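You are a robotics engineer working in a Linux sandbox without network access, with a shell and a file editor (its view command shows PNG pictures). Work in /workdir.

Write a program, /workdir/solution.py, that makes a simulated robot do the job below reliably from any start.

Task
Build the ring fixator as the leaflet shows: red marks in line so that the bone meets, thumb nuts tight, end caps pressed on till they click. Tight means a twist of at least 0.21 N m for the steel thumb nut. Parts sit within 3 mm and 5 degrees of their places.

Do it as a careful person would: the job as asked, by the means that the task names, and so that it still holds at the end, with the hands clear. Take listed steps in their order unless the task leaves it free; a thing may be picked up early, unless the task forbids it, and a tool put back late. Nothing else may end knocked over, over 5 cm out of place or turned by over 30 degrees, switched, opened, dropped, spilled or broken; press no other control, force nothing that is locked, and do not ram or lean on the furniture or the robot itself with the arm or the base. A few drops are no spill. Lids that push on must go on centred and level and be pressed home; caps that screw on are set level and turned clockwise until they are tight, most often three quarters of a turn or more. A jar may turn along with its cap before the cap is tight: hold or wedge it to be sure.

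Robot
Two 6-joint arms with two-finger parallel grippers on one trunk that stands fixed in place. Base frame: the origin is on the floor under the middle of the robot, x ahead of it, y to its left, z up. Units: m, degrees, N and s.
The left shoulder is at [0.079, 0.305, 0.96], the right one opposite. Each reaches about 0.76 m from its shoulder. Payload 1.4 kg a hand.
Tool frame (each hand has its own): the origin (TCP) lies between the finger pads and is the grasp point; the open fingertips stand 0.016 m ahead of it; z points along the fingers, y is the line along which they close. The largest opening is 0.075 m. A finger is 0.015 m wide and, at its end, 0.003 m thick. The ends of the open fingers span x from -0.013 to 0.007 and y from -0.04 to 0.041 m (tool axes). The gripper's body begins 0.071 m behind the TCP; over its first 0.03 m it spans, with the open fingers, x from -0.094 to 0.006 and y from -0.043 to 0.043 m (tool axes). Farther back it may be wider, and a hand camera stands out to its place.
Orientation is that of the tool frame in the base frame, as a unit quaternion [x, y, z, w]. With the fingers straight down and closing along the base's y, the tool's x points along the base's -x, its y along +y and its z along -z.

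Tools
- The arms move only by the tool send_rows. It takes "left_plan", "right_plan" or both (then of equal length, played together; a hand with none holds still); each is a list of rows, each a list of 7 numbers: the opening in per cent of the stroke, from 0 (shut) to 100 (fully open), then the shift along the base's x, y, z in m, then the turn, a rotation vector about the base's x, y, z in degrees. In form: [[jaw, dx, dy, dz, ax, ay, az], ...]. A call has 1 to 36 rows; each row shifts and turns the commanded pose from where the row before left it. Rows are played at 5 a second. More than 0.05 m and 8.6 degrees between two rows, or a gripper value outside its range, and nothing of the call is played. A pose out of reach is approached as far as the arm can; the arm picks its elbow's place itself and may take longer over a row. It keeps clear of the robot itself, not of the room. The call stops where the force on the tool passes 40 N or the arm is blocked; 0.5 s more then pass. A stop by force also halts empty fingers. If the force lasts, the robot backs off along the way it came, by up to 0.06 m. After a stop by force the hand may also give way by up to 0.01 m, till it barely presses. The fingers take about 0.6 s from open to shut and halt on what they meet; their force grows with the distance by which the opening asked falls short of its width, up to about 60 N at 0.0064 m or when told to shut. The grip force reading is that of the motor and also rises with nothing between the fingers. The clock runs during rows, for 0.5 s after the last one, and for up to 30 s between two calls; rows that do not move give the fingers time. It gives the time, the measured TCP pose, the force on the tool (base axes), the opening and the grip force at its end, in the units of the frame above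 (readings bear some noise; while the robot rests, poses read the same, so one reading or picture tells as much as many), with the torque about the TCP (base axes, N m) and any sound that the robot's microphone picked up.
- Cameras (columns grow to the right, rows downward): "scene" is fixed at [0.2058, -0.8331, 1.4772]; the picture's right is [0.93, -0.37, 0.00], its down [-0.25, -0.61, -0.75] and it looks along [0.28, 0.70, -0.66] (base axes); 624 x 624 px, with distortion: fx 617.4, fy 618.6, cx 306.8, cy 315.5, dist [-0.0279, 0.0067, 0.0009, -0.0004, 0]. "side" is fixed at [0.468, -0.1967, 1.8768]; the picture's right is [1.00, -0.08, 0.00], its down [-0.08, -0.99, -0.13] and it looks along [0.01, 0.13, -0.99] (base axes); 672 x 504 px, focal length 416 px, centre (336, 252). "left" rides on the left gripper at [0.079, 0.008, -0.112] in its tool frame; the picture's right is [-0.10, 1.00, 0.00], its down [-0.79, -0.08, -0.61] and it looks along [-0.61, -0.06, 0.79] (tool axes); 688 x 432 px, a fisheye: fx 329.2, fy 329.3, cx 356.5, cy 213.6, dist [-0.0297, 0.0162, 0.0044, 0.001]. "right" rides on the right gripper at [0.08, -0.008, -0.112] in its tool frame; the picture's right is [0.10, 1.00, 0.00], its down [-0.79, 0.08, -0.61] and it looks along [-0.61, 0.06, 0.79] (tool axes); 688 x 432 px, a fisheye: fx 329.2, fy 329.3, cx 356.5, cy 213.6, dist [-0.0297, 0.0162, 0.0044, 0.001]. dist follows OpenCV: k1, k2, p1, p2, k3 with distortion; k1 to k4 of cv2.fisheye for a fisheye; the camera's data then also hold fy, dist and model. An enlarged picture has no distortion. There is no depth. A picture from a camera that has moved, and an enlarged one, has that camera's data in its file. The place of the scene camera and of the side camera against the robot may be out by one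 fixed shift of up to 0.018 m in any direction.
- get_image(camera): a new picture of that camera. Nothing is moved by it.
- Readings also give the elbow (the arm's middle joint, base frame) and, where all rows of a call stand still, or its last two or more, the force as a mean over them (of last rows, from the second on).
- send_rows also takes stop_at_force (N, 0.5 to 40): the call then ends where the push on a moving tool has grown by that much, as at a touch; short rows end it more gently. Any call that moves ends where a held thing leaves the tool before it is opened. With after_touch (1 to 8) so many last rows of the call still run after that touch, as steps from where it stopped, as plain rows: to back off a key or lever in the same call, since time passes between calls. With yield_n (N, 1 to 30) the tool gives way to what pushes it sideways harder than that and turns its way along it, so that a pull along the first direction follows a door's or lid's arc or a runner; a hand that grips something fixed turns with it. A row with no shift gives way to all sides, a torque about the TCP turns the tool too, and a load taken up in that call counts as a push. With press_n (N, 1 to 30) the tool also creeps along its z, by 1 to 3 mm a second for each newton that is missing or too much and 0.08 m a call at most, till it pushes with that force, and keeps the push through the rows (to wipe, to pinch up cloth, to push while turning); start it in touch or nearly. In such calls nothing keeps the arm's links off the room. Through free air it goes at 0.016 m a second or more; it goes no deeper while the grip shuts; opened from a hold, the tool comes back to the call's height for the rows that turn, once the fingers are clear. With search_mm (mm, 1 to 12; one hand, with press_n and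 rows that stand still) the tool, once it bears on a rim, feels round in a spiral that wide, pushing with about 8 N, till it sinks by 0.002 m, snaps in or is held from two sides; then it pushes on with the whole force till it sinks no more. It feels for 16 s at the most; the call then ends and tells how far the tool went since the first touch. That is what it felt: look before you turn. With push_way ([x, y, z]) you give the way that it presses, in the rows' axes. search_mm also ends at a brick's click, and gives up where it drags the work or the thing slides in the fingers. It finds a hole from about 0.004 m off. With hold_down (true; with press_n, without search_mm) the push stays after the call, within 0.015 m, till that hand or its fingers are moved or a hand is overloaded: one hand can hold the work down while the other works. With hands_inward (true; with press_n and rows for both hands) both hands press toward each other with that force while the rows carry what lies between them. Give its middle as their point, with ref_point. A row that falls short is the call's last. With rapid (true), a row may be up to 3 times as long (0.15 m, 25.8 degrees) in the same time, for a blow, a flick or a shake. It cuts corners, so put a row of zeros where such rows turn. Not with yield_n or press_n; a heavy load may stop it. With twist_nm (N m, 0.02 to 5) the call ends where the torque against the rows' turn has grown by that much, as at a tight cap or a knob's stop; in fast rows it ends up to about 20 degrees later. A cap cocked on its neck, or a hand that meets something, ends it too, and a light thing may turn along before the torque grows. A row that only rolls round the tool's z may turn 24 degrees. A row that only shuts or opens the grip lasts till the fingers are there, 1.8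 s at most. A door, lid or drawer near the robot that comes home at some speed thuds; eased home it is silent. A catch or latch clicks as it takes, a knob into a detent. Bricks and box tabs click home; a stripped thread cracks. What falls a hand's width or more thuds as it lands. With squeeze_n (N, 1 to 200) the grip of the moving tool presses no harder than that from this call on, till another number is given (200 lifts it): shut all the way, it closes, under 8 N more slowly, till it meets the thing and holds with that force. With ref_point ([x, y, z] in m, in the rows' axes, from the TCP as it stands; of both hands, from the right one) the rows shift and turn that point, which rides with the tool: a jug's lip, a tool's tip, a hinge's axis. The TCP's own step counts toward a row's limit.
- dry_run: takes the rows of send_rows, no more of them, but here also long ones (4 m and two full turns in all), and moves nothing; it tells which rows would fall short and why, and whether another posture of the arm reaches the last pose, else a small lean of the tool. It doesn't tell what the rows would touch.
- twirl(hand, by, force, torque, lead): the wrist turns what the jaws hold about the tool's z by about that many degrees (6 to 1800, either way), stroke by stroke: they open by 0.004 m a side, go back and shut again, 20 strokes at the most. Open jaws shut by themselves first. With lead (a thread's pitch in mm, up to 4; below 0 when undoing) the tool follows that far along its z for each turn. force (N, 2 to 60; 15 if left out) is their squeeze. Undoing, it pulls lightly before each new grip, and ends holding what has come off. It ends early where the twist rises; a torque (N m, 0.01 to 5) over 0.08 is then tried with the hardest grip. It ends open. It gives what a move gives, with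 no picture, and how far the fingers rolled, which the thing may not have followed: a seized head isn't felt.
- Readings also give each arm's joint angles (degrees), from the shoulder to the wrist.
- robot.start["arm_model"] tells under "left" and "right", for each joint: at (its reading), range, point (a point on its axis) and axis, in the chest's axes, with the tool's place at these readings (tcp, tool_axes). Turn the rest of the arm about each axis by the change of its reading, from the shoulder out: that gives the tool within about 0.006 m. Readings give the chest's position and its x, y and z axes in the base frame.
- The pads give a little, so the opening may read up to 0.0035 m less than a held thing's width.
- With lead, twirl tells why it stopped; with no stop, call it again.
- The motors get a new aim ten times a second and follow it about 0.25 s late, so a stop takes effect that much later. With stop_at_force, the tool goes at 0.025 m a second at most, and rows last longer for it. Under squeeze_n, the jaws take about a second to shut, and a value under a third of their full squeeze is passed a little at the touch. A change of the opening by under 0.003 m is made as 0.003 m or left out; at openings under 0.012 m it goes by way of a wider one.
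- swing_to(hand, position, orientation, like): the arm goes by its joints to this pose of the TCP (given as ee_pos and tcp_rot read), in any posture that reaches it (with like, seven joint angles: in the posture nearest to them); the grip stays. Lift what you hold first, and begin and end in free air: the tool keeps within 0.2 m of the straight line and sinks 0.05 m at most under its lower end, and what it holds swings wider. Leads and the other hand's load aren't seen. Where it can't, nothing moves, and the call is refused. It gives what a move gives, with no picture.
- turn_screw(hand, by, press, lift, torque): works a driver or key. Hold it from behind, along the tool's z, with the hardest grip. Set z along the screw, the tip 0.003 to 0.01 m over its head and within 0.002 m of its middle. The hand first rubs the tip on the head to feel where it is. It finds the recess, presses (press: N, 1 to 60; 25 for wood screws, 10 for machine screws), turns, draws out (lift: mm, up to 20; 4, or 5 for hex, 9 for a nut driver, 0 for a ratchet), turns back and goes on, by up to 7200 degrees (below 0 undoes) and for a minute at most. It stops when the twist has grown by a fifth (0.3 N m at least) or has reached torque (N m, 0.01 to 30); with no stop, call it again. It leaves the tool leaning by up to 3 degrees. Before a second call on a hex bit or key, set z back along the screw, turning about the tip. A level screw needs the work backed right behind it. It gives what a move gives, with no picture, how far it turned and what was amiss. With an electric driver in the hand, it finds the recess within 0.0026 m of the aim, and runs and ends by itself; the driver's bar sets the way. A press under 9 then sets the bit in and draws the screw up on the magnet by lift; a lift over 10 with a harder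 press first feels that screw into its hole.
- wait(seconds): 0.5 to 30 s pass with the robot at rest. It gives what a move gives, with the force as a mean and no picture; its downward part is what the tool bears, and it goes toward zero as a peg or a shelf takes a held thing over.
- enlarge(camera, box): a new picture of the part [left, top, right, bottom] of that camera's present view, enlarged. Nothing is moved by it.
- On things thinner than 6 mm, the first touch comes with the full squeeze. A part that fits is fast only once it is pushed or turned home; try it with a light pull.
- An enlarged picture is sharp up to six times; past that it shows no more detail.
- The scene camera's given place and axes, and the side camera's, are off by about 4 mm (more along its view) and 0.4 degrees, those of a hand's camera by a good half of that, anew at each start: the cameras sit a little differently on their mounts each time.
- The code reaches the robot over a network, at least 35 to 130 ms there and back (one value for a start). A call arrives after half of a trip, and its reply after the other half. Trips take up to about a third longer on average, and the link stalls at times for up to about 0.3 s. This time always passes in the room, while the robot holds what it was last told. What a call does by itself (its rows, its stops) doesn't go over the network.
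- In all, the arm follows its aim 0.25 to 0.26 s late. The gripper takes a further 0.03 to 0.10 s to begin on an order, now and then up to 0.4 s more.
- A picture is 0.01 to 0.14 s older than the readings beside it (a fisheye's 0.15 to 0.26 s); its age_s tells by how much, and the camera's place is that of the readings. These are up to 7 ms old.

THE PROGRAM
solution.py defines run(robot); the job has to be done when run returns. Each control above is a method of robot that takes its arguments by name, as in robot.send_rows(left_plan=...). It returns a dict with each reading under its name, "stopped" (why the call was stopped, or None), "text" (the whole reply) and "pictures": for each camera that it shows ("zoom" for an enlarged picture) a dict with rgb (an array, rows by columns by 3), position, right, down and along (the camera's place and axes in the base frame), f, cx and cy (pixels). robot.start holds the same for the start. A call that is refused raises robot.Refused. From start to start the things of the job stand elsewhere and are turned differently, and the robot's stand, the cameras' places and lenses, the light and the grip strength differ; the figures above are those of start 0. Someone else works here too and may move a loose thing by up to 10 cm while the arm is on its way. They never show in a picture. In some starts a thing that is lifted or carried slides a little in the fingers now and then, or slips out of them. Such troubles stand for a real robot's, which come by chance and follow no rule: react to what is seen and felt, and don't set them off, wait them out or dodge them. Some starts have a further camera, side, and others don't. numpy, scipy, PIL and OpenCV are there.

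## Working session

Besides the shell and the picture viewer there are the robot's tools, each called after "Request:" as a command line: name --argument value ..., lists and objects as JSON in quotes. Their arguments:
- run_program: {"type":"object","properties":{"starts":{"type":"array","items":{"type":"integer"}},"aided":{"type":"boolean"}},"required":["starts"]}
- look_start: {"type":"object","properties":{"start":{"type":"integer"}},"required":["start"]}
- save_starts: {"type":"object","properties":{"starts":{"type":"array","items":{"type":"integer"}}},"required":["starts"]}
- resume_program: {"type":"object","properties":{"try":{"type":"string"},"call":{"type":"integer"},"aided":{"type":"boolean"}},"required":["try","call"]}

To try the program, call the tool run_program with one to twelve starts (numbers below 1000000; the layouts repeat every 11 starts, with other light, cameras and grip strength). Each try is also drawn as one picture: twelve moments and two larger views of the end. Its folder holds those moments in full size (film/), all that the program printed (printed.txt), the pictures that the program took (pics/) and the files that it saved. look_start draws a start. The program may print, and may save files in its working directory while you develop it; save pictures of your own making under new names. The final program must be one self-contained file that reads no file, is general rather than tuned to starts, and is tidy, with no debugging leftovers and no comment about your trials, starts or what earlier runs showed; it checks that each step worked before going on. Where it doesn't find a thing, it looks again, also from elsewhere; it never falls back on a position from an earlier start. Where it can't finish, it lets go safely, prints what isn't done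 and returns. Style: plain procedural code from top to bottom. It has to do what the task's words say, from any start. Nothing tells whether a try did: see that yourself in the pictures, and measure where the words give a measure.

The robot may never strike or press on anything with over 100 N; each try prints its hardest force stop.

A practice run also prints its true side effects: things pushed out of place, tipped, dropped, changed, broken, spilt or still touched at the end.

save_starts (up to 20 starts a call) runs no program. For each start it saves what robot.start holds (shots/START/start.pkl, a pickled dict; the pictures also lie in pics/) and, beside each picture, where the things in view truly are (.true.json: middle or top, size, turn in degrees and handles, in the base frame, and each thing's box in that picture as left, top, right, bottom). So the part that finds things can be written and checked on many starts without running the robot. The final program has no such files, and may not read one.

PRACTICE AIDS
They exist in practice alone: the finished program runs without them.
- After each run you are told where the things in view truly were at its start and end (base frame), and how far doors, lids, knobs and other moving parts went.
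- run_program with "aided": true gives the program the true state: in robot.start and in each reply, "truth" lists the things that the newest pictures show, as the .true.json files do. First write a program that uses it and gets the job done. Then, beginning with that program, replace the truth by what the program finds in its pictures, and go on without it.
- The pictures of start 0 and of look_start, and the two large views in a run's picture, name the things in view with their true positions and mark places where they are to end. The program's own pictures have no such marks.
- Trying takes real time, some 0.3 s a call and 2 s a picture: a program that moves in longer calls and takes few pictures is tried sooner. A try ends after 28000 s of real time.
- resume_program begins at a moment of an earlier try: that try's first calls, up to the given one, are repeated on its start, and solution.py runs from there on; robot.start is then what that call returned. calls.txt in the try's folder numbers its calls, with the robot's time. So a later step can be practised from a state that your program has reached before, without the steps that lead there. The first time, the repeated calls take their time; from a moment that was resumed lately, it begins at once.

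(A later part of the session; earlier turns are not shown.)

Request:
run_program --starts '[124,125,126,127,128,129,130,131,132,133,134,135]'

```text
start 124: the program ran to its end; ended at 5226 s after 1433 calls; force stops 0; side effects: none; picture: runs/042_start124/film.png
truly, at the start (base frame, m): fixator base middle [0.533, 0.0, 0.826], turned -90.0 degrees; blue fixator ring middle [0.601, 0.207, 0.788], turned -17.0 degrees; gold fixator ring middle [0.578, -0.231, 0.786], turned -172.0 degrees; long spacer middle [0.418, 0.349, 0.775], turned -75.0 degrees; short spacer middle [0.404, 0.402, 0.768], turned -75.0 degrees; steel collar middle [0.463, -0.381, 0.752], turned -84.0 degrees; long spacer middle [0.471, 0.363, 0.775], turned -75.0 degrees; short spacer middle [0.457, 0.416, 0.768], turned -75.0 degrees; steel collar middle [0.518, -0.375, 0.752], turned -84.0 degrees; long spacer middle [0.524, 0.378, 0.775], turned -75.0 degrees; short spacer middle [0.51, 0.431, 0.768], turned -75.0 degrees; steel collar middle [0.573, -0.37, 0.752], turned -84.0 degrees; steel thumb nut middle [0.468, -0.43, 0.755], turned -84.0 degrees; end cap middle [0.473, -0.48, 0.756], turned -84.0 degrees; steel thumb nut middle [0.523, -0.425, 0.755], turned -84.0 degrees; end cap middle [0.528, -0.475, 0.756], turned -84.0 degrees
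truly, at the end (base frame, m): fixator base middle [0.533, 0.0, 0.826], turned -90.0 degrees; blue fixator ring middle [0.533, 0.0, 0.816], turned -90.0 degrees; gold fixator ring middle [0.533, -0.001, 0.875], turned -91.0 degrees; long spacer middle [0.594, 0.0, 0.841], turned -174.0 degrees; short spacer middle [0.503, -0.052, 0.788], turned 167.0 degrees; steel collar middle [0.503, 0.052, 0.879], turned 35.0 degrees; long spacer middle [0.503, 0.052, 0.841], turned -69.0 degrees; short spacer middle [0.504, 0.051, 0.788], turned -37.0 degrees; steel collar middle [0.503, -0.052, 0.879], turned 13.0 degrees; long spacer middle [0.503, -0.052, 0.841], turned -177.0 degrees; short spacer middle [0.593, 0.0, 0.788], turned -100.0 degrees; steel collar middle [0.593, 0.0, 0.879], turned 11.0 degrees; steel thumb nut middle [0.593, 0.0, 0.891], turned -3.0 degrees; end cap middle [0.473, -0.48, 0.756], turned -84.0 degrees; steel thumb nut middle [0.514, -0.347, 0.753], turned -151.0 degrees; end cap middle [0.528, -0.475, 0.756], turned -84.0 degrees
Trying again: the part has slipped out of the fingers.
Trying again: the fingers do not get round the part.
Trying again: the part has slipped out of the fingers.
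Trying again: the part has slipped out of the fingers.
Trying again: the collar has been shifted.
Trying again: the fingers do not get round the part.
Trying again: the part has slipped out of the fingers.
Trying again: the thumb nut is not where it was.
Trying again: no hand can bring the thumb nut to its place.
Trying again: no hand can bring the thumb nut to its place.
Trying again: no hand can bring the thumb nut to its place.
Trying again: no hand can bring the thumb nut to its place.
Trying again: no hand can bring the thumb nut to its place.
Trying again: no hand can bring the thumb nut to its place.
Trying again: no hand can bring the thumb nut to its place.
Trying again: no hand can bring the thumb nut to its place.
Trying again: no hand can bring the thumb nut to its place.
Trying again: no hand can bring the thumb nut to its place.
Trying again: no hand can bring the thumb nut to its place.
Stopped: no thumb nut could be put on. Not done: thumb nut, end cap, end cap, end cap.

start 125: the program ran to its end; ended at 1968 s after 1258 calls; force stops 0; side effects: none; picture: runs/042_start125/film.png
truly, at the start (base frame, m): fixator base middle [0.533, 0.0, 0.826], turned -90.0 degrees; blue fixator ring middle [0.657, 0.206, 0.788], turned -5.0 degrees; gold fixator ring middle [0.652, -0.21, 0.786], turned -166.0 degrees; long spacer middle [0.37, 0.297, 0.775], turned -111.0 degrees; short spacer middle [0.389, 0.348, 0.768], turned -111.0 degrees; steel collar middle [0.405, -0.37, 0.752], turned -86.0 degrees; long spacer middle [0.421, 0.277, 0.775], turned -111.0 degrees; short spacer middle [0.441, 0.328, 0.768], turned -111.0 degrees; steel collar middle [0.459, -0.367, 0.752], turned -86.0 degrees; long spacer middle [0.473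, 0.257, 0.775], turned -111.0 degrees; short spacer middle [0.492, 0.309, 0.768], turned -111.0 degrees; steel collar middle [0.514, -0.363, 0.752], turned -86.0 degrees; steel thumb nut middle [0.408, -0.42, 0.755], turned -86.0 degrees; end cap middle [0.411, -0.47, 0.756], turned -86.0 degrees; steel thumb nut middle [0.463, -0.416, 0.755], turned -86.0 degrees; end cap middle [0.466, -0.466, 0.756], turned -86.0 degrees
truly, at the end (base frame, m): fixator base middle [0.533, 0.0, 0.826], turned -90.0 degrees; blue fixator ring middle [0.533, 0.0, 0.816], turned -90.0 degrees; gold fixator ring middle [0.533, 0.0, 0.875], turned -91.0 degrees; long spacer middle [0.503, -0.052, 0.841], turned -78.0 degrees; short spacer middle [0.503, 0.052, 0.788], turned 144.0 degrees; steel collar middle [0.503, -0.051, 0.879], turned 8.0 degrees; long spacer middle [0.503, 0.052, 0.841], turned -65.0 degrees; short spacer middle [0.502, -0.052, 0.788], turned -85.0 degrees; steel collar middle [0.503, 0.053, 0.879], turned 27.0 degrees; long spacer middle [0.593, 0.0, 0.841], turned -83.0 degrees; short spacer middle [0.593, -0.001, 0.788], turned -74.0 degrees; steel collar middle [0.593, -0.001, 0.879], turned 21.0 degrees; steel thumb nut middle [0.503, -0.052, 0.891], turned -14.0 degrees; end cap middle [0.503, -0.052, 0.911], turned 48.0 degrees; steel thumb nut middle [0.503, 0.052, 0.891], turned -4.0 degrees; end cap middle [0.593, 0.0, 0.911], turned 37.0 degrees
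Trying again: the end cap is not where it was.
Trying again: the end cap is not where it was.
The fixator is built.

start 126: the program ran to its end; ended at 2283 s after 1377 calls; force stops 0; side effects: none; picture: runs/042_start126/film.png
truly, at the start (base frame, m): fixator base middle [0.55, -0.004, 0.826], turned -88.0 degrees; blue fixator ring middle [0.548, 0.2, 0.788], turned -35.0 degrees; gold fixator ring middle [0.508, -0.207, 0.786], turned -160.0 degrees; long spacer middle [0.485, 0.394, 0.775], turned -105.0 degrees; short spacer middle [0.5, 0.447, 0.768], turned -105.0 degrees; steel collar middle [0.451, -0.356, 0.752], turned -93.0 degrees; long spacer middle [0.538, 0.379, 0.775], turned -105.0 degrees; short spacer middle [0.553, 0.432, 0.768], turned -105.0 degrees; steel collar middle [0.506, -0.359, 0.752], turned -93.0 degrees; long spacer middle [0.591, 0.365, 0.775], turned -105.0 degrees; short spacer middle [0.606, 0.418, 0.768], turned -105.0 degrees; steel collar middle [0.561, -0.361, 0.752], turned -93.0 degrees; steel thumb nut middle [0.449, -0.406, 0.755], turned -93.0 degrees; end cap middle [0.447, -0.456, 0.756], turned -93.0 degrees; steel thumb nut middle [0.504, -0.409, 0.755], turned -93.0 degrees; end cap middle [0.502, -0.459, 0.756], turned -93.0 degrees
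truly, at the end (base frame, m): fixator base middle [0.55, -0.004, 0.826], turned -88.0 degrees; blue fixator ring middle [0.55, -0.003, 0.816], turned -88.0 degrees; gold fixator ring middle [0.549, -0.003, 0.875], turned -88.0 degrees; long spacer middle [0.61, -0.002, 0.841], turned -82.0 degrees; short spacer middle [0.61, -0.001, 0.788], turned -125.0 degrees; steel collar middle [0.518, 0.048, 0.879], turned 21.0 degrees; long spacer middle [0.522, -0.056, 0.841], turned -110.0 degrees; short spacer middle [0.517, 0.048, 0.788], turned -102.0 degrees; steel collar middle [0.522, -0.056, 0.879], turned -1.0 degrees; long spacer middle [0.518, 0.048, 0.841], turned -99.0 degrees; short spacer middle [0.522, -0.056, 0.788], turned -105.0 degrees; steel collar middle [0.61, -0.001, 0.879], turned -42.0 degrees; steel thumb nut middle [0.61, -0.001, 0.891], turned -33.0 degrees; end cap middle [0.61, -0.001, 0.911], turned 27.0 degrees; steel thumb nut middle [0.518, 0.047, 0.891], turned -6.0 degrees; end cap middle [0.518, 0.047, 0.911], turned 36.0 degrees
Trying again: the part has slipped out of the fingers.
Trying again: the part has slipped out of the fingers.
Trying again: the part has slipped out of the fingers.
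Trying again: the part has slipped out of the fingers.
Trying again: the thumb nut has been shifted.
Trying again: the part has slipped out of the fingers.
Trying again: the thumb nut is not where it was.
The fixator is built.

start 127: the program ran to its end; ended at 1629 s after 964 calls; force stops 0; side effects: none; picture: runs/042_start127/film.png
truly, at the start (base frame, m): fixator base middle [0.483, 0.25, 0.826], turned -90.0 degrees; blue fixator ring middle [0.504, 0.447, 0.788], turned -9.0 degrees; gold fixator ring middle [0.525, 0.068, 0.786], turned -176.0 degrees; long spacer middle [0.512, 0.584, 0.775], turned -81.0 degrees; short spacer middle [0.503, 0.638, 0.768], turned -81.0 degrees; steel collar middle [0.414, -0.101, 0.752], turned -122.0 degrees; long spacer middle [0.566, 0.593, 0.775], turned -81.0 degrees; short spacer middle [0.557, 0.647, 0.768], turned -81.0 degrees; steel collar middle [0.461, -0.13, 0.752], turned -122.0 degrees; long spacer middle [0.621, 0.602, 0.775], turned -81.0 degrees; short spacer middle [0.612, 0.656, 0.768], turned -81.0 degrees; steel collar middle [0.508, -0.159, 0.752], turned -122.0 degrees; steel thumb nut middle [0.388, -0.143, 0.755], turned -122.0 degrees; end cap middle [0.361, -0.185, 0.756], turned -122.0 degrees; steel thumb nut middle [0.435, -0.172, 0.755], turned -122.0 degrees; end cap middle [0.408, -0.215, 0.756], turned -122.0 degrees
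truly, at the end (base frame, m): fixator base middle [0.483, 0.25, 0.826], turned -90.0 degrees; blue fixator ring middle [0.483, 0.25, 0.816], turned -90.0 degrees; gold fixator ring middle [0.483, 0.25, 0.875], turned -90.0 degrees; long spacer middle [0.542, 0.25, 0.841], turned -73.0 degrees; short spacer middle [0.542, 0.25, 0.788], turned -106.0 degrees; steel collar middle [0.542, 0.25, 0.879], turned -50.0 degrees; long spacer middle [0.454, 0.302, 0.841], turned -79.0 degrees; short spacer middle [0.453, 0.302, 0.788], turned -70.0 degrees; steel collar middle [0.453, 0.302, 0.879], turned -37.0 degrees; long spacer middle [0.453, 0.198, 0.841], turned -170.0 degrees; short spacer middle [0.453, 0.197, 0.788], turned -141.0 degrees; steel collar middle [0.453, 0.198, 0.879], turned -109.0 degrees; steel thumb nut middle [0.543, 0.25, 0.891], turned -93.0 degrees; end cap middle [0.543, 0.25, 0.911], turned -77.0 degrees; steel thumb nut middle [0.453, 0.302, 0.891], turned -146.0 degrees; end cap middle [0.453, 0.302, 0.911], turned -114.0 degrees
The fixator is built.

start 128: the program ran to its end; ended at 1597 s after 666 calls; force stops 0; side effects: none; picture: runs/042_start128/film.png
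truly, at the start (base frame, m): fixator base middle [0.483, -0.05, 0.826], turned -90.0 degrees; blue fixator ring middle [0.531, 0.146, 0.788], turned -6.0 degrees; gold fixator ring middle [0.464, -0.254, 0.786], turned -178.0 degrees; long spacer middle [0.471, 0.331, 0.775], turned -98.0 degrees; short spacer middle [0.478, 0.386, 0.768], turned -98.0 degrees; steel collar middle [0.501, -0.403, 0.752], turned -81.0 degrees; long spacer middle [0.525, 0.324, 0.775], turned -98.0 degrees; short spacer middle [0.533, 0.378, 0.768], turned -98.0 degrees; steel collar middle [0.555, -0.394, 0.752], turned -81.0 degrees; long spacer middle [0.58, 0.316, 0.775], turned -98.0 degrees; short spacer middle [0.587, 0.371, 0.768], turned -98.0 degrees; steel collar middle [0.61, -0.386, 0.752], turned -81.0 degrees; steel thumb nut middle [0.509, -0.452, 0.755], turned -81.0 degrees; end cap middle [0.517, -0.502, 0.756], turned -81.0 degrees; steel thumb nut middle [0.563, -0.444, 0.755], turned -81.0 degrees; end cap middle [0.571, -0.493, 0.756], turned -81.0 degrees
truly, at the end (base frame, m): fixator base middle [0.483, -0.05, 0.826], turned -90.0 degrees; blue fixator ring middle [0.483, -0.05, 0.816], turned -90.0 degrees; gold fixator ring middle [0.483, -0.05, 0.875], turned -90.0 degrees; long spacer middle [0.453, 0.001, 0.841], turned -93.0 degrees; short spacer middle [0.543, -0.05, 0.788], turned -90.0 degrees; steel collar middle [0.542, -0.05, 0.879], turned 33.0 degrees; long spacer middle [0.543, -0.051, 0.841], turned -69.0 degrees; short spacer middle [0.453, 0.001, 0.788], turned -124.0 degrees; steel collar middle [0.555, -0.394, 0.752], turned -81.0 degrees; long spacer middle [0.454, -0.102, 0.841], turned -88.0 degrees; short spacer middle [0.454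, -0.102, 0.788], turned -95.0 degrees; steel collar middle [0.61, -0.386, 0.752], turned -81.0 degrees; steel thumb nut middle [0.509, -0.452, 0.755], turned -81.0 degrees; end cap middle [0.517, -0.502, 0.756], turned -81.0 degrees; steel thumb nut middle [0.563, -0.444, 0.755], turned -81.0 degrees; end cap middle [0.571, -0.493, 0.756], turned -81.0 degrees
Trying again: no hand can bring the collar to its place.
Trying again: no hand can bring the collar to its place.
Trying again: no hand can bring the collar to its place.
Trying again: no hand can bring the collar to its place.
Trying again: no hand can bring the collar to its place.
Trying again: no hand can bring the collar to its place.
Trying again: no hand can bring the collar to its place.
Trying again: no hand can bring the collar to its place.
Trying again: no hand can bring the collar to its place.
Trying again: no hand can bring the collar to its place.
Trying again: no hand can bring the collar to its place.
Trying again: no hand can bring the collar to its place.
Stopped: no collar could be put on. Not done: collar, collar, thumb nut, thumb nut, thumb nut, end cap, end cap, end cap.

start 129: the program ran to its end; ended at 1839 s after 1067 calls; force stops 0; side effects: none; picture: runs/042_start129/film.png
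truly, at the start (base frame, m): fixator base middle [0.533, 0.1, 0.826], turned -90.0 degrees; blue fixator ring middle [0.548, 0.3, 0.788], turned -35.0 degrees; gold fixator ring middle [0.593, -0.094, 0.786], turned -165.0 degrees; long spacer middle [0.507, 0.459, 0.775], turned -94.0 degrees; short spacer middle [0.511, 0.513, 0.768], turned -94.0 degrees; steel collar middle [0.463, -0.239, 0.752], turned -111.0 degrees; long spacer middle [0.562, 0.454, 0.775], turned -94.0 degrees; short spacer middle [0.566, 0.509, 0.768], turned -94.0 degrees; steel collar middle [0.514, -0.259, 0.752], turned -111.0 degrees; long spacer middle [0.617, 0.45, 0.775], turned -94.0 degrees; short spacer middle [0.621, 0.505, 0.768], turned -94.0 degrees; steel collar middle [0.566, -0.279, 0.752], turned -111.0 degrees; steel thumb nut middle [0.445, -0.286, 0.755], turned -111.0 degrees; end cap middle [0.427, -0.333, 0.756], turned -111.0 degrees; steel thumb nut middle [0.496, -0.306, 0.755], turned -111.0 degrees; end cap middle [0.478, -0.352, 0.756], turned -111.0 degrees
truly, at the end (base frame, m): fixator base middle [0.533, 0.1, 0.826], turned -90.0 degrees; blue fixator ring middle [0.534, 0.1, 0.816], turned -90.0 degrees; gold fixator ring middle [0.533, 0.099, 0.875], turned -91.0 degrees; long spacer middle [0.593, 0.099, 0.841], turned -70.0 degrees; short spacer middle [0.503, 0.152, 0.788], turned -95.0 degrees; steel collar middle [0.593, 0.1, 0.879], turned -119.0 degrees; long spacer middle [0.503, 0.152, 0.841], turned -98.0 degrees; short spacer middle [0.503, 0.048, 0.788], turned -140.0 degrees; steel collar middle [0.503, 0.152, 0.879], turned -11.0 degrees; long spacer middle [0.503, 0.047, 0.841], turned -135.0 degrees; short spacer middle [0.592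, 0.1, 0.788], turned -113.0 degrees; steel collar middle [0.502, 0.048, 0.879], turned -18.0 degrees; steel thumb nut middle [0.503, 0.048, 0.891], turned -37.0 degrees; end cap middle [0.503, 0.152, 0.911], turned -4.0 degrees; steel thumb nut middle [0.503, 0.152, 0.891], turned -36.0 degrees; end cap middle [0.503, 0.048, 0.911], turned 5.0 degrees
Trying again: the thumb nut is not where it was.
The fixator is built.

start 130: the program ran to its end; ended at 1939 s after 1189 calls; force stops 0; side effects: none; picture: runs/042_start130/film.png
truly, at the start (base frame, m): fixator base middle [0.533, 0.0, 0.826], turned -90.0 degrees; blue fixator ring middle [0.548, 0.2, 0.788], turned -35.0 degrees; gold fixator ring middle [0.529, -0.235, 0.786], turned -165.0 degrees; long spacer middle [0.46, 0.368, 0.775], turned -93.0 degrees; short spacer middle [0.463, 0.423, 0.768], turned -93.0 degrees; steel collar middle [0.498, -0.377, 0.752], turned -83.0 degrees; long spacer middle [0.514, 0.365, 0.775], turned -93.0 degrees; short spacer middle [0.517, 0.42, 0.768], turned -93.0 degrees; steel collar middle [0.552, -0.371, 0.752], turned -83.0 degrees; long spacer middle [0.569, 0.362, 0.775], turned -93.0 degrees; short spacer middle [0.572, 0.417, 0.768], turned -93.0 degrees; steel collar middle [0.607, -0.364, 0.752], turned -83.0 degrees; steel thumb nut middle [0.503, -0.427, 0.755], turned -83.0 degrees; end cap middle [0.509, -0.477, 0.756], turned -83.0 degrees; steel thumb nut middle [0.558, -0.42, 0.755], turned -83.0 degrees; end cap middle [0.564, -0.47, 0.756], turned -83.0 degrees
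truly, at the end (base frame, m): fixator base middle [0.533, 0.0, 0.826], turned -90.0 degrees; blue fixator ring middle [0.534, 0.0, 0.816], turned -90.0 degrees; gold fixator ring middle [0.533, 0.0, 0.875], turned -90.0 degrees; long spacer middle [0.502, -0.052, 0.841], turned -74.0 degrees; short spacer middle [0.504, 0.052, 0.788], turned -105.0 degrees; steel collar middle [0.593, -0.001, 0.879], turned 27.0 degrees; long spacer middle [0.593, -0.001, 0.841], turned -60.0 degrees; short spacer middle [0.593, -0.001, 0.788], turned -67.0 degrees; steel collar middle [0.503, 0.052, 0.879], turned 33.0 degrees; long spacer middle [0.503, 0.052, 0.841], turned -75.0 degrees; short spacer middle [0.503, -0.052, 0.788], turned -84.0 degrees; steel collar middle [0.503, -0.052, 0.879], turned -7.0 degrees; steel thumb nut middle [0.503, -0.052, 0.891], turned -39.0 degrees; end cap middle [0.593, 0.0, 0.911], turned 39.0 degrees; steel thumb nut middle [0.593, 0.0, 0.891], turned 0.0 degrees; end cap middle [0.503, -0.052, 0.911], turned -13.0 degrees
The fixator is built.

start 131: the program ran to its end; ended at 1771 s after 1073 calls; force stops 0; side effects: none; picture: runs/042_start131/film.png
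truly, at the start (base frame, m): fixator base middle [0.533, 0.2, 0.826], turned -90.0 degrees; blue fixator ring middle [0.446, 0.397, 0.788], turned -70.0 degrees; gold fixator ring middle [0.522, 0.011, 0.786], turned -169.0 degrees; long spacer middle [0.424, 0.578, 0.775], turned -85.0 degrees; short spacer middle [0.419, 0.633, 0.768], turned -85.0 degrees; steel collar middle [0.46, -0.152, 0.752], turned -83.0 degrees; long spacer middle [0.479, 0.583, 0.775], turned -85.0 degrees; short spacer middle [0.474, 0.638, 0.768], turned -85.0 degrees; steel collar middle [0.515, -0.145, 0.752], turned -83.0 degrees; long spacer middle [0.533, 0.588, 0.775], turned -85.0 degrees; short spacer middle [0.529, 0.642, 0.768], turned -85.0 degrees; steel collar middle [0.569, -0.138, 0.752], turned -83.0 degrees; steel thumb nut middle [0.466, -0.201, 0.755], turned -83.0 degrees; end cap middle [0.472, -0.251, 0.756], turned -83.0 degrees; steel thumb nut middle [0.521, -0.194, 0.755], turned -83.0 degrees; end cap middle [0.527, -0.244, 0.756], turned -83.0 degrees
truly, at the end (base frame, m): fixator base middle [0.533, 0.2, 0.826], turned -90.0 degrees; blue fixator ring middle [0.533, 0.2, 0.816], turned -90.0 degrees; gold fixator ring middle [0.533, 0.2, 0.875], turned -90.0 degrees; long spacer middle [0.503, 0.148, 0.841], turned 173.0 degrees; short spacer middle [0.502, 0.148, 0.788], turned 175.0 degrees; steel collar middle [0.592, 0.2, 0.879], turned -47.0 degrees; long spacer middle [0.593, 0.2, 0.841], turned -124.0 degrees; short spacer middle [0.503, 0.252, 0.788], turned 178.0 degrees; steel collar middle [0.503, 0.252, 0.879], turned 3.0 degrees; long spacer middle [0.502, 0.252, 0.841], turned -112.0 degrees; short spacer middle [0.592, 0.2, 0.788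], turned -124.0 degrees; steel collar middle [0.503, 0.148, 0.879], turned -21.0 degrees; steel thumb nut middle [0.593, 0.2, 0.891], turned -116.0 degrees; end cap middle [0.593, 0.2, 0.911], turned -88.0 degrees; steel thumb nut middle [0.503, 0.252, 0.891], turned -133.0 degrees; end cap middle [0.503, 0.252, 0.911], turned 88.0 degrees
The fixator is built.

start 132: the program ran to its end; ended at 1700 s after 1049 calls; force stops 0; side effects: none; picture: runs/042_start132/film.png
truly, at the start (base frame, m): fixator base middle [0.533, -0.1, 0.826], turned -90.0 degrees; blue fixator ring middle [0.548, 0.1, 0.788], turned -35.0 degrees; gold fixator ring middle [0.484, -0.293, 0.786], turned -177.0 degrees; long spacer middle [0.448, 0.313, 0.775], turned -118.0 degrees; short spacer middle [0.473, 0.361, 0.768], turned -118.0 degrees; steel collar middle [0.488, -0.435, 0.752], turned -102.0 degrees; long spacer middle [0.496, 0.287, 0.775], turned -118.0 degrees; short spacer middle [0.522, 0.335, 0.768], turned -118.0 degrees; steel collar middle [0.542, -0.446, 0.752], turned -102.0 degrees; long spacer middle [0.545, 0.261, 0.775], turned -118.0 degrees; short spacer middle [0.57, 0.31, 0.768], turned -118.0 degrees; steel collar middle [0.596, -0.457, 0.752], turned -102.0 degrees; steel thumb nut middle [0.478, -0.484, 0.755], turned -102.0 degrees; end cap middle [0.468, -0.533, 0.756], turned -102.0 degrees; steel thumb nut middle [0.532, -0.495, 0.755], turned -102.0 degrees; end cap middle [0.522, -0.544, 0.756], turned -102.0 degrees
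truly, at the end (base frame, m): fixator base middle [0.533, -0.1, 0.826], turned -90.0 degrees; blue fixator ring middle [0.533, -0.1, 0.816], turned -91.0 degrees; gold fixator ring middle [0.532, -0.1, 0.875], turned -90.0 degrees; long spacer middle [0.502, -0.152, 0.841], turned 156.0 degrees; short spacer middle [0.503, -0.151, 0.788], turned -117.0 degrees; steel collar middle [0.502, -0.151, 0.879], turned -40.0 degrees; long spacer middle [0.503, -0.048, 0.841], turned -88.0 degrees; short spacer middle [0.502, -0.048, 0.788], turned -35.0 degrees; steel collar middle [0.593, -0.1, 0.879], turned -2.0 degrees; long spacer middle [0.593, -0.1, 0.841], turned -106.0 degrees; short spacer middle [0.593, -0.1, 0.788], turned -77.0 degrees; steel collar middle [0.503, -0.048, 0.879], turned -6.0 degrees; steel thumb nut middle [0.503, -0.048, 0.891], turned -41.0 degrees; end cap middle [0.503, -0.152, 0.911], turned -24.0 degrees; steel thumb nut middle [0.593, -0.1, 0.891], turned -27.0 degrees; end cap middle [0.503, -0.048, 0.911], turned -14.0 degrees
Trying again: the fingers did not close on the thumb nut.
The fixator is built.

start 133: the program ran to its end; ended at 1696 s after 954 calls; force stops 0; side effects: none; picture: runs/042_start133/film.png
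truly, at the start (base frame, m): fixator base middle [0.433, 0.2, 0.826], turned -90.0 degrees; blue fixator ring middle [0.449, 0.4, 0.788], turned -35.0 degrees; gold fixator ring middle [0.555, -0.011, 0.786], turned -161.0 degrees; long spacer middle [0.472, 0.578, 0.775], turned -94.0 degrees; short spacer middle [0.476, 0.632, 0.768], turned -94.0 degrees; steel collar middle [0.281, -0.145, 0.752], turned -89.0 degrees; long spacer middle [0.527, 0.574, 0.775], turned -94.0 degrees; short spacer middle [0.531, 0.628, 0.768], turned -94.0 degrees; steel collar middle [0.336, -0.144, 0.752], turned -89.0 degrees; long spacer middle [0.582, 0.57, 0.775], turned -94.0 degrees; short spacer middle [0.586, 0.624, 0.768], turned -94.0 degrees; steel collar middle [0.391, -0.143, 0.752], turned -89.0 degrees; steel thumb nut middle [0.282, -0.195, 0.755], turned -89.0 degrees; end cap middle [0.283, -0.245, 0.756], turned -89.0 degrees; steel thumb nut middle [0.337, -0.194, 0.755], turned -89.0 degrees; end cap middle [0.337, -0.244, 0.756], turned -89.0 degrees
truly, at the end (base frame, m): fixator base middle [0.433, 0.2, 0.826], turned -90.0 degrees; blue fixator ring middle [0.433, 0.2, 0.816], turned -90.0 degrees; gold fixator ring middle [0.433, 0.2, 0.875], turned -90.0 degrees; long spacer middle [0.493, 0.199, 0.841], turned -163.0 degrees; short spacer middle [0.494, 0.2, 0.788], turned -146.0 degrees; steel collar middle [0.403, 0.148, 0.879], turned -81.0 degrees; long spacer middle [0.403, 0.252, 0.841], turned -121.0 degrees; short spacer middle [0.403, 0.252, 0.788], turned 159.0 degrees; steel collar middle [0.403, 0.252, 0.879], turned -73.0 degrees; long spacer middle [0.403, 0.148, 0.841], turned -177.0 degrees; short spacer middle [0.402, 0.148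, 0.788], turned 152.0 degrees; steel collar middle [0.493, 0.199, 0.879], turned -19.0 degrees; steel thumb nut middle [0.403, 0.148, 0.891], turned -102.0 degrees; end cap middle [0.403, 0.252, 0.911], turned -73.0 degrees; steel thumb nut middle [0.403, 0.252, 0.891], turned -93.0 degrees; end cap middle [0.493, 0.2, 0.911], turned -74.0 degrees
Trying again: the part has slipped out of the fingers.
Trying again: the part has slipped out of the fingers.
Trying again: the end cap is not where it was.
The fixator is built.

start 134: the program ran to its end; ended at 1980 s after 1210 calls; force stops 0; side effects: none; picture: runs/042_start134/film.png
truly, at the start (base frame, m): fixator base middle [0.578, -0.054, 0.826], turned -90.0 degrees; blue fixator ring middle [0.62, 0.159, 0.788], turned -11.0 degrees; gold fixator ring middle [0.487, -0.275, 0.786], turned -178.0 degrees; long spacer middle [0.495, 0.304, 0.775], turned -56.0 degrees; short spacer middle [0.464, 0.35, 0.768], turned -56.0 degrees; steel collar middle [0.509, -0.398, 0.752], turned -95.0 degrees; long spacer middle [0.541, 0.335, 0.775], turned -56.0 degrees; short spacer middle [0.51, 0.38, 0.768], turned -56.0 degrees; steel collar middle [0.564, -0.402, 0.752], turned -95.0 degrees; long spacer middle [0.586, 0.366, 0.775], turned -56.0 degrees; short spacer middle [0.556, 0.411, 0.768], turned -56.0 degrees; steel collar middle [0.619, -0.407, 0.752], turned -95.0 degrees; steel thumb nut middle [0.505, -0.448, 0.755], turned -95.0 degrees; end cap middle [0.501, -0.498, 0.756], turned -95.0 degrees; steel thumb nut middle [0.56, -0.452, 0.755], turned -95.0 degrees; end cap middle [0.556, -0.502, 0.756], turned -95.0 degrees
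truly, at the end (base frame, m): fixator base middle [0.578, -0.054, 0.826], turned -90.0 degrees; blue fixator ring middle [0.578, -0.054, 0.816], turned -90.0 degrees; gold fixator ring middle [0.577, -0.054, 0.875], turned -90.0 degrees; long spacer middle [0.638, -0.054, 0.841], turned -54.0 degrees; short spacer middle [0.548, -0.105, 0.788], turned -155.0 degrees; steel collar middle [0.547, -0.106, 0.879], turned 8.0 degrees; long spacer middle [0.548, -0.002, 0.841], turned -28.0 degrees; short spacer middle [0.638, -0.054, 0.788], turned -76.0 degrees; steel collar middle [0.548, -0.002, 0.879], turned 18.0 degrees; long spacer middle [0.548, -0.106, 0.841], turned -40.0 degrees; short spacer middle [0.547, -0.002, 0.788], turned -32.0 degrees; steel collar middle [0.637, -0.053, 0.879], turned -72.0 degrees; steel thumb nut middle [0.548, -0.002, 0.891], turned -27.0 degrees; end cap middle [0.638, -0.054, 0.911], turned -20.0 degrees; steel thumb nut middle [0.548, -0.106, 0.891], turned -56.0 degrees; end cap middle [0.548, -0.106, 0.911], turned -25.0 degrees
The fixator is built.

start 135: the program ran to its end; ended at 4656 s after 1319 calls; force stops 0; side effects: none; picture: runs/042_start135/film.png
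truly, at the start (base frame, m): fixator base middle [0.533, 0.0, 0.826], turned -90.0 degrees; blue fixator ring middle [0.601, 0.207, 0.788], turned -17.0 degrees; gold fixator ring middle [0.578, -0.231, 0.786], turned -172.0 degrees; long spacer middle [0.418, 0.349, 0.775], turned -75.0 degrees; short spacer middle [0.404, 0.402, 0.768], turned -75.0 degrees; steel collar middle [0.463, -0.381, 0.752], turned -84.0 degrees; long spacer middle [0.471, 0.363, 0.775], turned -75.0 degrees; short spacer middle [0.457, 0.416, 0.768], turned -75.0 degrees; steel collar middle [0.518, -0.375, 0.752], turned -84.0 degrees; long spacer middle [0.524, 0.378, 0.775], turned -75.0 degrees; short spacer middle [0.51, 0.431, 0.768], turned -75.0 degrees; steel collar middle [0.573, -0.37, 0.752], turned -84.0 degrees; steel thumb nut middle [0.468, -0.43, 0.755], turned -84.0 degrees; end cap middle [0.473, -0.48, 0.756], turned -84.0 degrees; steel thumb nut middle [0.523, -0.425, 0.755], turned -84.0 degrees; end cap middle [0.528, -0.475, 0.756], turned -84.0 degrees
truly, at the end (base frame, m): fixator base middle [0.533, 0.0, 0.826], turned -90.0 degrees; blue fixator ring middle [0.533, -0.001, 0.816], turned -90.0 degrees; gold fixator ring middle [0.533, 0.0, 0.875], turned -90.0 degrees; long spacer middle [0.503, 0.052, 0.841], turned 166.0 degrees; short spacer middle [0.503, 0.052, 0.788], turned 170.0 degrees; steel collar middle [0.503, -0.052, 0.879], turned 23.0 degrees; long spacer middle [0.503, -0.052, 0.841], turned -62.0 degrees; short spacer middle [0.503, -0.052, 0.788], turned -62.0 degrees; steel collar middle [0.503, 0.052, 0.879], turned 31.0 degrees; long spacer middle [0.593, 0.0, 0.841], turned -49.0 degrees; short spacer middle [0.592, -0.001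, 0.788], turned -39.0 degrees; steel collar middle [0.593, 0.0, 0.879], turned 19.0 degrees; steel thumb nut middle [0.554, -0.222, 0.752], turned -171.0 degrees; end cap middle [0.473, -0.48, 0.756], turned -84.0 degrees; steel thumb nut middle [0.593, 0.0, 0.891], turned -2.0 degrees; end cap middle [0.528, -0.475, 0.756], turned -84.0 degrees
Trying again: the part has slipped out of the fingers.
Trying again: no hand can bring the thumb nut to its place.
Trying again: no hand can bring the thumb nut to its place.
Trying again: no hand can bring the thumb nut to its place.
Trying again: no hand can bring the thumb nut to its place.
Trying again: no hand can bring the thumb nut to its place.
Trying again: no hand can bring the thumb nut to its place.
Trying again: no hand can bring the thumb nut to its place.
Trying again: no hand can bring the thumb nut to its place.
Trying again: no hand can bring the thumb nut to its place.
Trying again: no hand can bring the thumb nut to its place.
Trying again: no hand can bring the thumb nut to its place.
Stopped: no thumb nut could be put on. Not done: thumb nut, end cap, end cap, end cap.
```

```bash
cd /workdir; ls runs/042_start128 | head; ls runs/042_start128/pics | wc -l; head -c 1500 runs/042_start128/calls.txt; echo; ls runs/042_start128/pics | head -8; cat runs/042_start128/pics/001*.json | head -c 900; cat src/20_kin.py src/30_cam.py
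```

```text
calls.txt
film
film.png
pics
printed.txt
solution.py
470
1 2.8 s send_rows
2 6.0 s send_rows
3 6.0 s get_image
4 8.3 s send_rows
5 8.4 s get_image
6 8.5 s enlarge
7 10.6 s send_rows
8 10.6 s get_image
9 10.8 s enlarge
10 14.4 s send_rows
11 14.4 s enlarge
12 17.0 s send_rows
13 17.0 s enlarge
14 19.8 s send_rows
15 19.9 s enlarge
16 22.6 s send_rows
17 22.7 s enlarge
18 25.3 s send_rows
19 25.4 s enlarge
20 28.9 s send_rows
21 28.9 s enlarge
22 31.2 s send_rows
23 31.3 s enlarge
24 34.0 s send_rows
25 34.1 s enlarge
26 39.2 s send_rows
27 44.0 s send_rows
28 44.0 s get_image
29 44.2 s enlarge
30 46.3 s send_rows
31 46.4 s get_image
32 46.5 s enlarge
33 49.8 s send_rows
34 49.8 s enlarge
35 52.5 s send_rows
36 52.5 s enlarge
37 55.3 s send_rows
38 55.3 s enlarge
39 58.1 s send_rows
40 58.2 s enlarge
41 60.8 s send_rows
42 60.9 s enlarge
43 64.3 s send_rows
44 64.4 s enlarge
45 66.7 s send_rows
46 66.7 s enlarge
47 69.5 s send_rows
48 69.6 s enlarge
49 72.3 s send_rows
50 72.3 s enlarge
51 77.0 s send_rows
52 77.1 s enlarge
53 81.6 s send_rows
54 81.7 s enlarge
55 85.9 s send_rows
56 86.0 s enlarge
57 90.2 s send_rows
58 94.4 s send_rows
59 94.5 s enlarge
60 99.1 s send_rows
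61 99.1 s enlarge
62 103.6 s send_rows
63 103.6 s enlarge
64 108.2 s send_rows
65 108.2 s enlarge
66 112.7 s send_rows
67 112.7 s enlarge
68 117.3 s send_rows
69 117.3 s enlarge
70 121.9 s send_rows
71 121.9 s enlarge
72 126.0 s send_rows
73 126.1 s enlarge
74 132.1 s send_rows
75 135.9 s send_rows
76 136.0 s enlarge
77 140.1 s send_rows
78 140.2 s enlarge
79 144
000_left.json
000_left.png
000_right.json
000_right.png
000_scene.json
000_scene.png
000_side.json
000_side.png


# ---------------------------------------------------------------- the arms
# Joints are counted alike for both arms: heading, shoulder, elbow, wrist pitch, wrist yaw, roll.

def chain(arm, q):
    """The tool's pose for the joint angles q, with a point on each joint's axis and those axes."""
    H = turns(2, q[0])
    pitches = (q[1], q[1] + q[2] - ELBOW_STRAIGHT, q[1] + q[2] + q[3])
    points = [arm['root'], arm['root'] + H[:, 0] * SHOULDER_OUT]
    for length, pitch in zip((UPPER_ARM, FOREARM, WRIST_LINK), pitches):
        points.append(points[-1] + H @ [length * np.sin(pitch), 0, length * np.cos(pitch)])
    W = H @ turns(1, pitches[2])
    R = W @ turns(0, q[4]) @ turns(2, q[5])
    axes = [UP, H[:, 1], H[:, 1], H[:, 1], W[:, 0], R[:, 2]]
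    return pose(R, points[-1] + R @ WRIST_TO_TCP), np.array(points + points[-1:]), np.array(axes)


def fk(arm, q):
    return chain(arm, q)[0]


def ik(arm, T):
    """Joint angles for one pose or an array of poses; beyond reach the elbow comes out straight."""
    R = T[..., :3, :3]
    wrist = T[..., :3, 3] - R @ WRIST_TO_TCP - arm['root']
    heading = np.arctan2(wrist[..., 1], wrist[..., 0])
    R = turns(2, -heading) @ R
    pitch = np.arctan2(R[..., 0, 2], R[..., 2, 2]) % (2 * np.pi)
    out = np.hypot(wrist[..., 0], wrist[..., 1]) - SHOULDER_OUT - WRIST_LINK * np.sin(pitch)
    up = wrist[..., 2] - WRIST_LINK * np.cos(pitch)
    bend = np.arccos(np.clip((out ** 2 + up ** 2 - UPPER_ARM ** 2 - FOREARM ** 2) / (2 * UPPER_ARM * FOREARM), -1, 1))
    shoulder = np.arctan2(out, up) - np.arctan2(FOREARM * np.sin(bend), UPPER_ARM + FOREARM * np.cos(bend))
    elbow = bend + ELBOW_STRAIGHT
    return np.stack([heading, shoulder, elbow, pitch - shoulder - elbow, -np.arcsin(np.clip(R[..., 1, 2], -1, 1)),
                     np.arctan2(R[..., 1, 0], R[..., 1, 1])], -1)


def footing(arm):
    """How far the whole arm is out of its place."""
    return upright(arm['root']) @ twist(arm['errors'][12:18]) @ upright(-arm['root'])


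def leeway(arm, T):
    """How far (radians) the arm stays from its joints' limits and from the robot's body at these true poses."""
    T = inv(footing(arm)) @ T
    q = ik(arm, T)
    q = q - arm['errors'][:6] * (q[..., 2:3] > ELBOW_STRAIGHT + 1e-6)
    X = HAND_BALLS[:, :3] @ np.swapaxes(T[..., :3, :3], -1, -2) + T[..., None, :3, 3] - arm['root']
    room = np.minimum(np.hypot(X[..., 0], X[..., 1]) - COLUMN_R, np.maximum(X[..., 0] - BEAM_FRONT, X[..., 2] - BEAM_TOP)) - HAND_BALLS[:, 3]
    return np.minimum(np.minimum(q - JOINT_RANGE[0], JOINT_RANGE[1] - q).min(-1), 5 * room.min(-1))


def gravity(arm, q):
    """A rough measure (N m) of the weight that each joint bears."""
    T, points, axes = chain(arm, q)
    masses = ((points[1] + points[2]) / 2, 1.2, 1), ((points[2] + points[3]) / 2, 0.9, 2), (points[3], 0.4, 2), \
        (points[4], 0.4, 3), (apply(T, [-0.035, 0, -0.09]), 0.7, 5)
    load = np.zeros(6)
    for p, mass, last in masses:
        d = p - points[:last + 1]
        load[:last + 1] += 9.81 * mass * (axes[:last + 1, 1] * d[:, 0] - axes[:last + 1, 0] * d[:, 1])
    return load


def true_pose(arm, read):
    """Where the tool truly is when it reads so."""
    x, q = arm['errors'], ik(arm, read)
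    q = q + x[:6] + x[6:12] * gravity(arm, q)
    q[0] += x[24] * arm['slack']
    return footing(arm) @ fk(arm, q)


def read_for(arm, T):
    """The reading at which the tool truly is at T."""
    x, want = arm['errors'], ik(arm, inv(footing(arm)) @ T)
    q = want - x[:6] - x[6:12] * gravity(arm, want - x[:6])
    q[0] -= x[24] * arm['slack']
    return fk(arm, q)


def mount(arm):
    """The hand camera's pose in the tool's axes."""
    return arm['mount'] @ twist(arm['errors'][18:24])


def tool(arm):
    return true_pose(arm, arm['read'])


def follow_slack(arm, read):
    """The first joint trails its motor: slack goes from -1 to 1 as the motor turns the other way."""
    heading = ik(arm, read)[0]
    arm['slack'] = np.clip(arm['slack'] - (heading - arm['heading']) / arm['errors'][24], -1, 1)
    arm['heading'] = heading


def take_readings(job, reply):
    for hand, arm in job['arms'].items():
        arm['read'] = pose(Rotation.from_quat(reply[hand + '_tcp_rot']).as_matrix(), reply[hand + '_ee_pos'])
        follow_slack(arm, arm['read'])
        arm['opening'] = reply[hand + '_opening']
        arm['force'] = np.array(reply[hand + '_force'])
        arm['torque'] = np.array(reply[hand + '_torque'])
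    return reply


def new_job(robot):
    start = robot.start
    job = dict(robot=robot, arms={}, busy=None, base=None, table=TABLE_GUESS, things=[], stands=[], pegs=[], used=[], bare=set(),
               site=None, failed=[])
    for hand, side in (('left', 1), ('right', -1)):
        points = np.array(start['arm_model'][hand]['point']) @ start['chest axes'] + start['chest position']
        job['arms'][hand] = dict(hand=hand, side=side, root=np.r_[points[0, :2], points[1, 2]], jaw=OPEN, held=None, load=None,
                                 errors=ERROR_MEAN.copy(), trim=np.zeros(6), doubt=0.035, slack=0.0, heading=0.0, rests=0, heard='',
                                 lens=start['pictures'][hand])
    take_readings(job, start)
    for arm in job['arms'].values():
        arm['aim'] = arm['read']
        arm['mount'] = inv(arm['read']) @ camera_pose(arm['lens'])
    return job


# ---------------------------------------------------------------- cameras

def camera_pose(pic):
    u, _, v = np.linalg.svd(np.array([pic['right'], pic['down'], pic['along']], float).T)
    return pose(u @ v, pic['position'])


def to_pixels(pic, X):
    """X: points in the camera's axes."""
    x, y, z = X[..., 0], X[..., 1], X[..., 2]
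    if pic.get('model') == 'fisheye':
        k = pic['dist']
        r = np.hypot(x, y) + 1e-12
        t = np.minimum(np.arctan2(r, z), 1.5)
        t2 = t * t
        s = t * (1 + t2 * (k[0] + t2 * (k[1] + t2 * (k[2] + t2 * k[3])))) / r
    else:
        s = 1 / np.maximum(z, 1e-3)
    return np.stack([pic['cx'] + pic['f'] * x * s, pic['cy'] + pic.get('fy', pic['f']) * y * s], -1)


def project(pic, X):
    return to_pixels(pic, apply(inv(pic['pose']), X))


def inside(pic, uv, margin=2):
    height, width = pic['rgb'].shape[:2]
    return (uv[..., 0] > margin) & (uv[..., 1] > margin) & (uv[..., 0] < width - 1 - margin) & (uv[..., 1] < height - 1 - margin)


def sample(image, uv):
    flat = np.asarray(uv, np.float32).reshape(-1, 1, 2)
    values = [cv2.remap(image, flat[i:i + 30000], None, cv2.INTER_LINEAR, borderMode=cv2.BORDER_REPLICATE) for i in range(0, len(flat), 30000)]
    return np.concatenate(values).reshape(uv.shape[:-1] + image.shape[2:])


def gripper_blocks(opening):
    """The fingers, body, motor and camera as convex blocks: their corners in the tool's axes."""
    blocks = []
    for side in (-1, 1):
        cuts = [[[x, side * (opening / 2 + y), z] for x in (back, 0.006) for y in (0, thick)] for z, back, thick in FINGER_CUTS]
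        blocks += [a + b for a, b in zip(cuts, cuts[1:])]
    wide = max(0.043, opening / 2 + 0.028)
    blocks.append([[x, y, z] for x in (-0.095, 0.008) for y in (-wide, wide) for z in (-0.058, -0.08)])
    blocks.append([polar(0.03, a, z) - [WRIST_TO_TCP[0], 0, 0] for a in np.arange(12) * np.pi / 6 for z in (-0.08, -0.21)])
    return [np.array(b) for b in blocks]


def cover(pic, blocks):
    """Marks the blocks (corners in the base frame) as parts of the picture that show nothing of use."""
    for block in blocks:
        X = apply(inv(pic['pose']), block)
        X = X[X[:, 2] > 0.01]
        if len(X) > 2:
            between = (X[:, None] + X[None]).reshape(-1, 3) / 2
            cv2.fillConvexPoly(pic['covered'], cv2.convexHull(np.clip(to_pixels(pic, between), -9000, 9000).astype(np.int32)), 1)


def prepare(arm, pic):
    """Adds the camera's true pose, a smoothed copy and the part that grippers hide."""
    pic = dict(pic, read=camera_pose(pic) @ inv(arm['mount']))
    pic['tool'] = true_pose(arm, pic['read'])
    pic['pose'] = pic['tool'] @ mount(arm)
    pic['soft'] = cv2.GaussianBlur(np.sqrt(pic['rgb'].astype(np.float32) / 255 + 0.02), (0, 0), 0.8)
    pic['covered'] = np.zeros(pic['rgb'].shape[:2], np.uint8)
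    cover(pic, [apply(pic['tool'], b) for b in gripper_blocks(arm['opening'])[:-1]])
    grow = 2 * int(pic['f'] * arm['doubt']) + 1
    pic['covered'] = cv2.dilate(pic['covered'], cv2.getStructuringElement(cv2.MORPH_ELLIPSE, (grow, grow)))
    return pic


def photo(job, arm, X=None, spare=12):
    """A picture from the hand's camera: all of its view, or enlarged to the points X."""
    if X is None:
        return prepare(arm, job['robot'].get_image(camera=arm['hand'])['pictures'][arm['hand']])
    height, width = arm['lens']['rgb'].shape[:2]
    uv = to_pixels(arm['lens'], apply(inv(tool(arm) @ mount(arm)), X)).reshape(-1, 2)
    uv = np.clip(uv, 0, [width, height])
    half = int(np.clip(np.ptp(uv, axis=0).max() / 2 + spare, 58, height / 2))
    u, v = np.clip((uv.min(0) + uv.max(0)) / 2, half, [width - half, height - half]).astype(int).tolist()
    reply = job['robot'].enlarge(camera=arm['hand'], box=[u - half, v - half, u + half, v + half])
    return prepare(arm, reply['pictures']['zoom'])cat: 'runs/042_start128/pics/001*.json': No such file or directory
```

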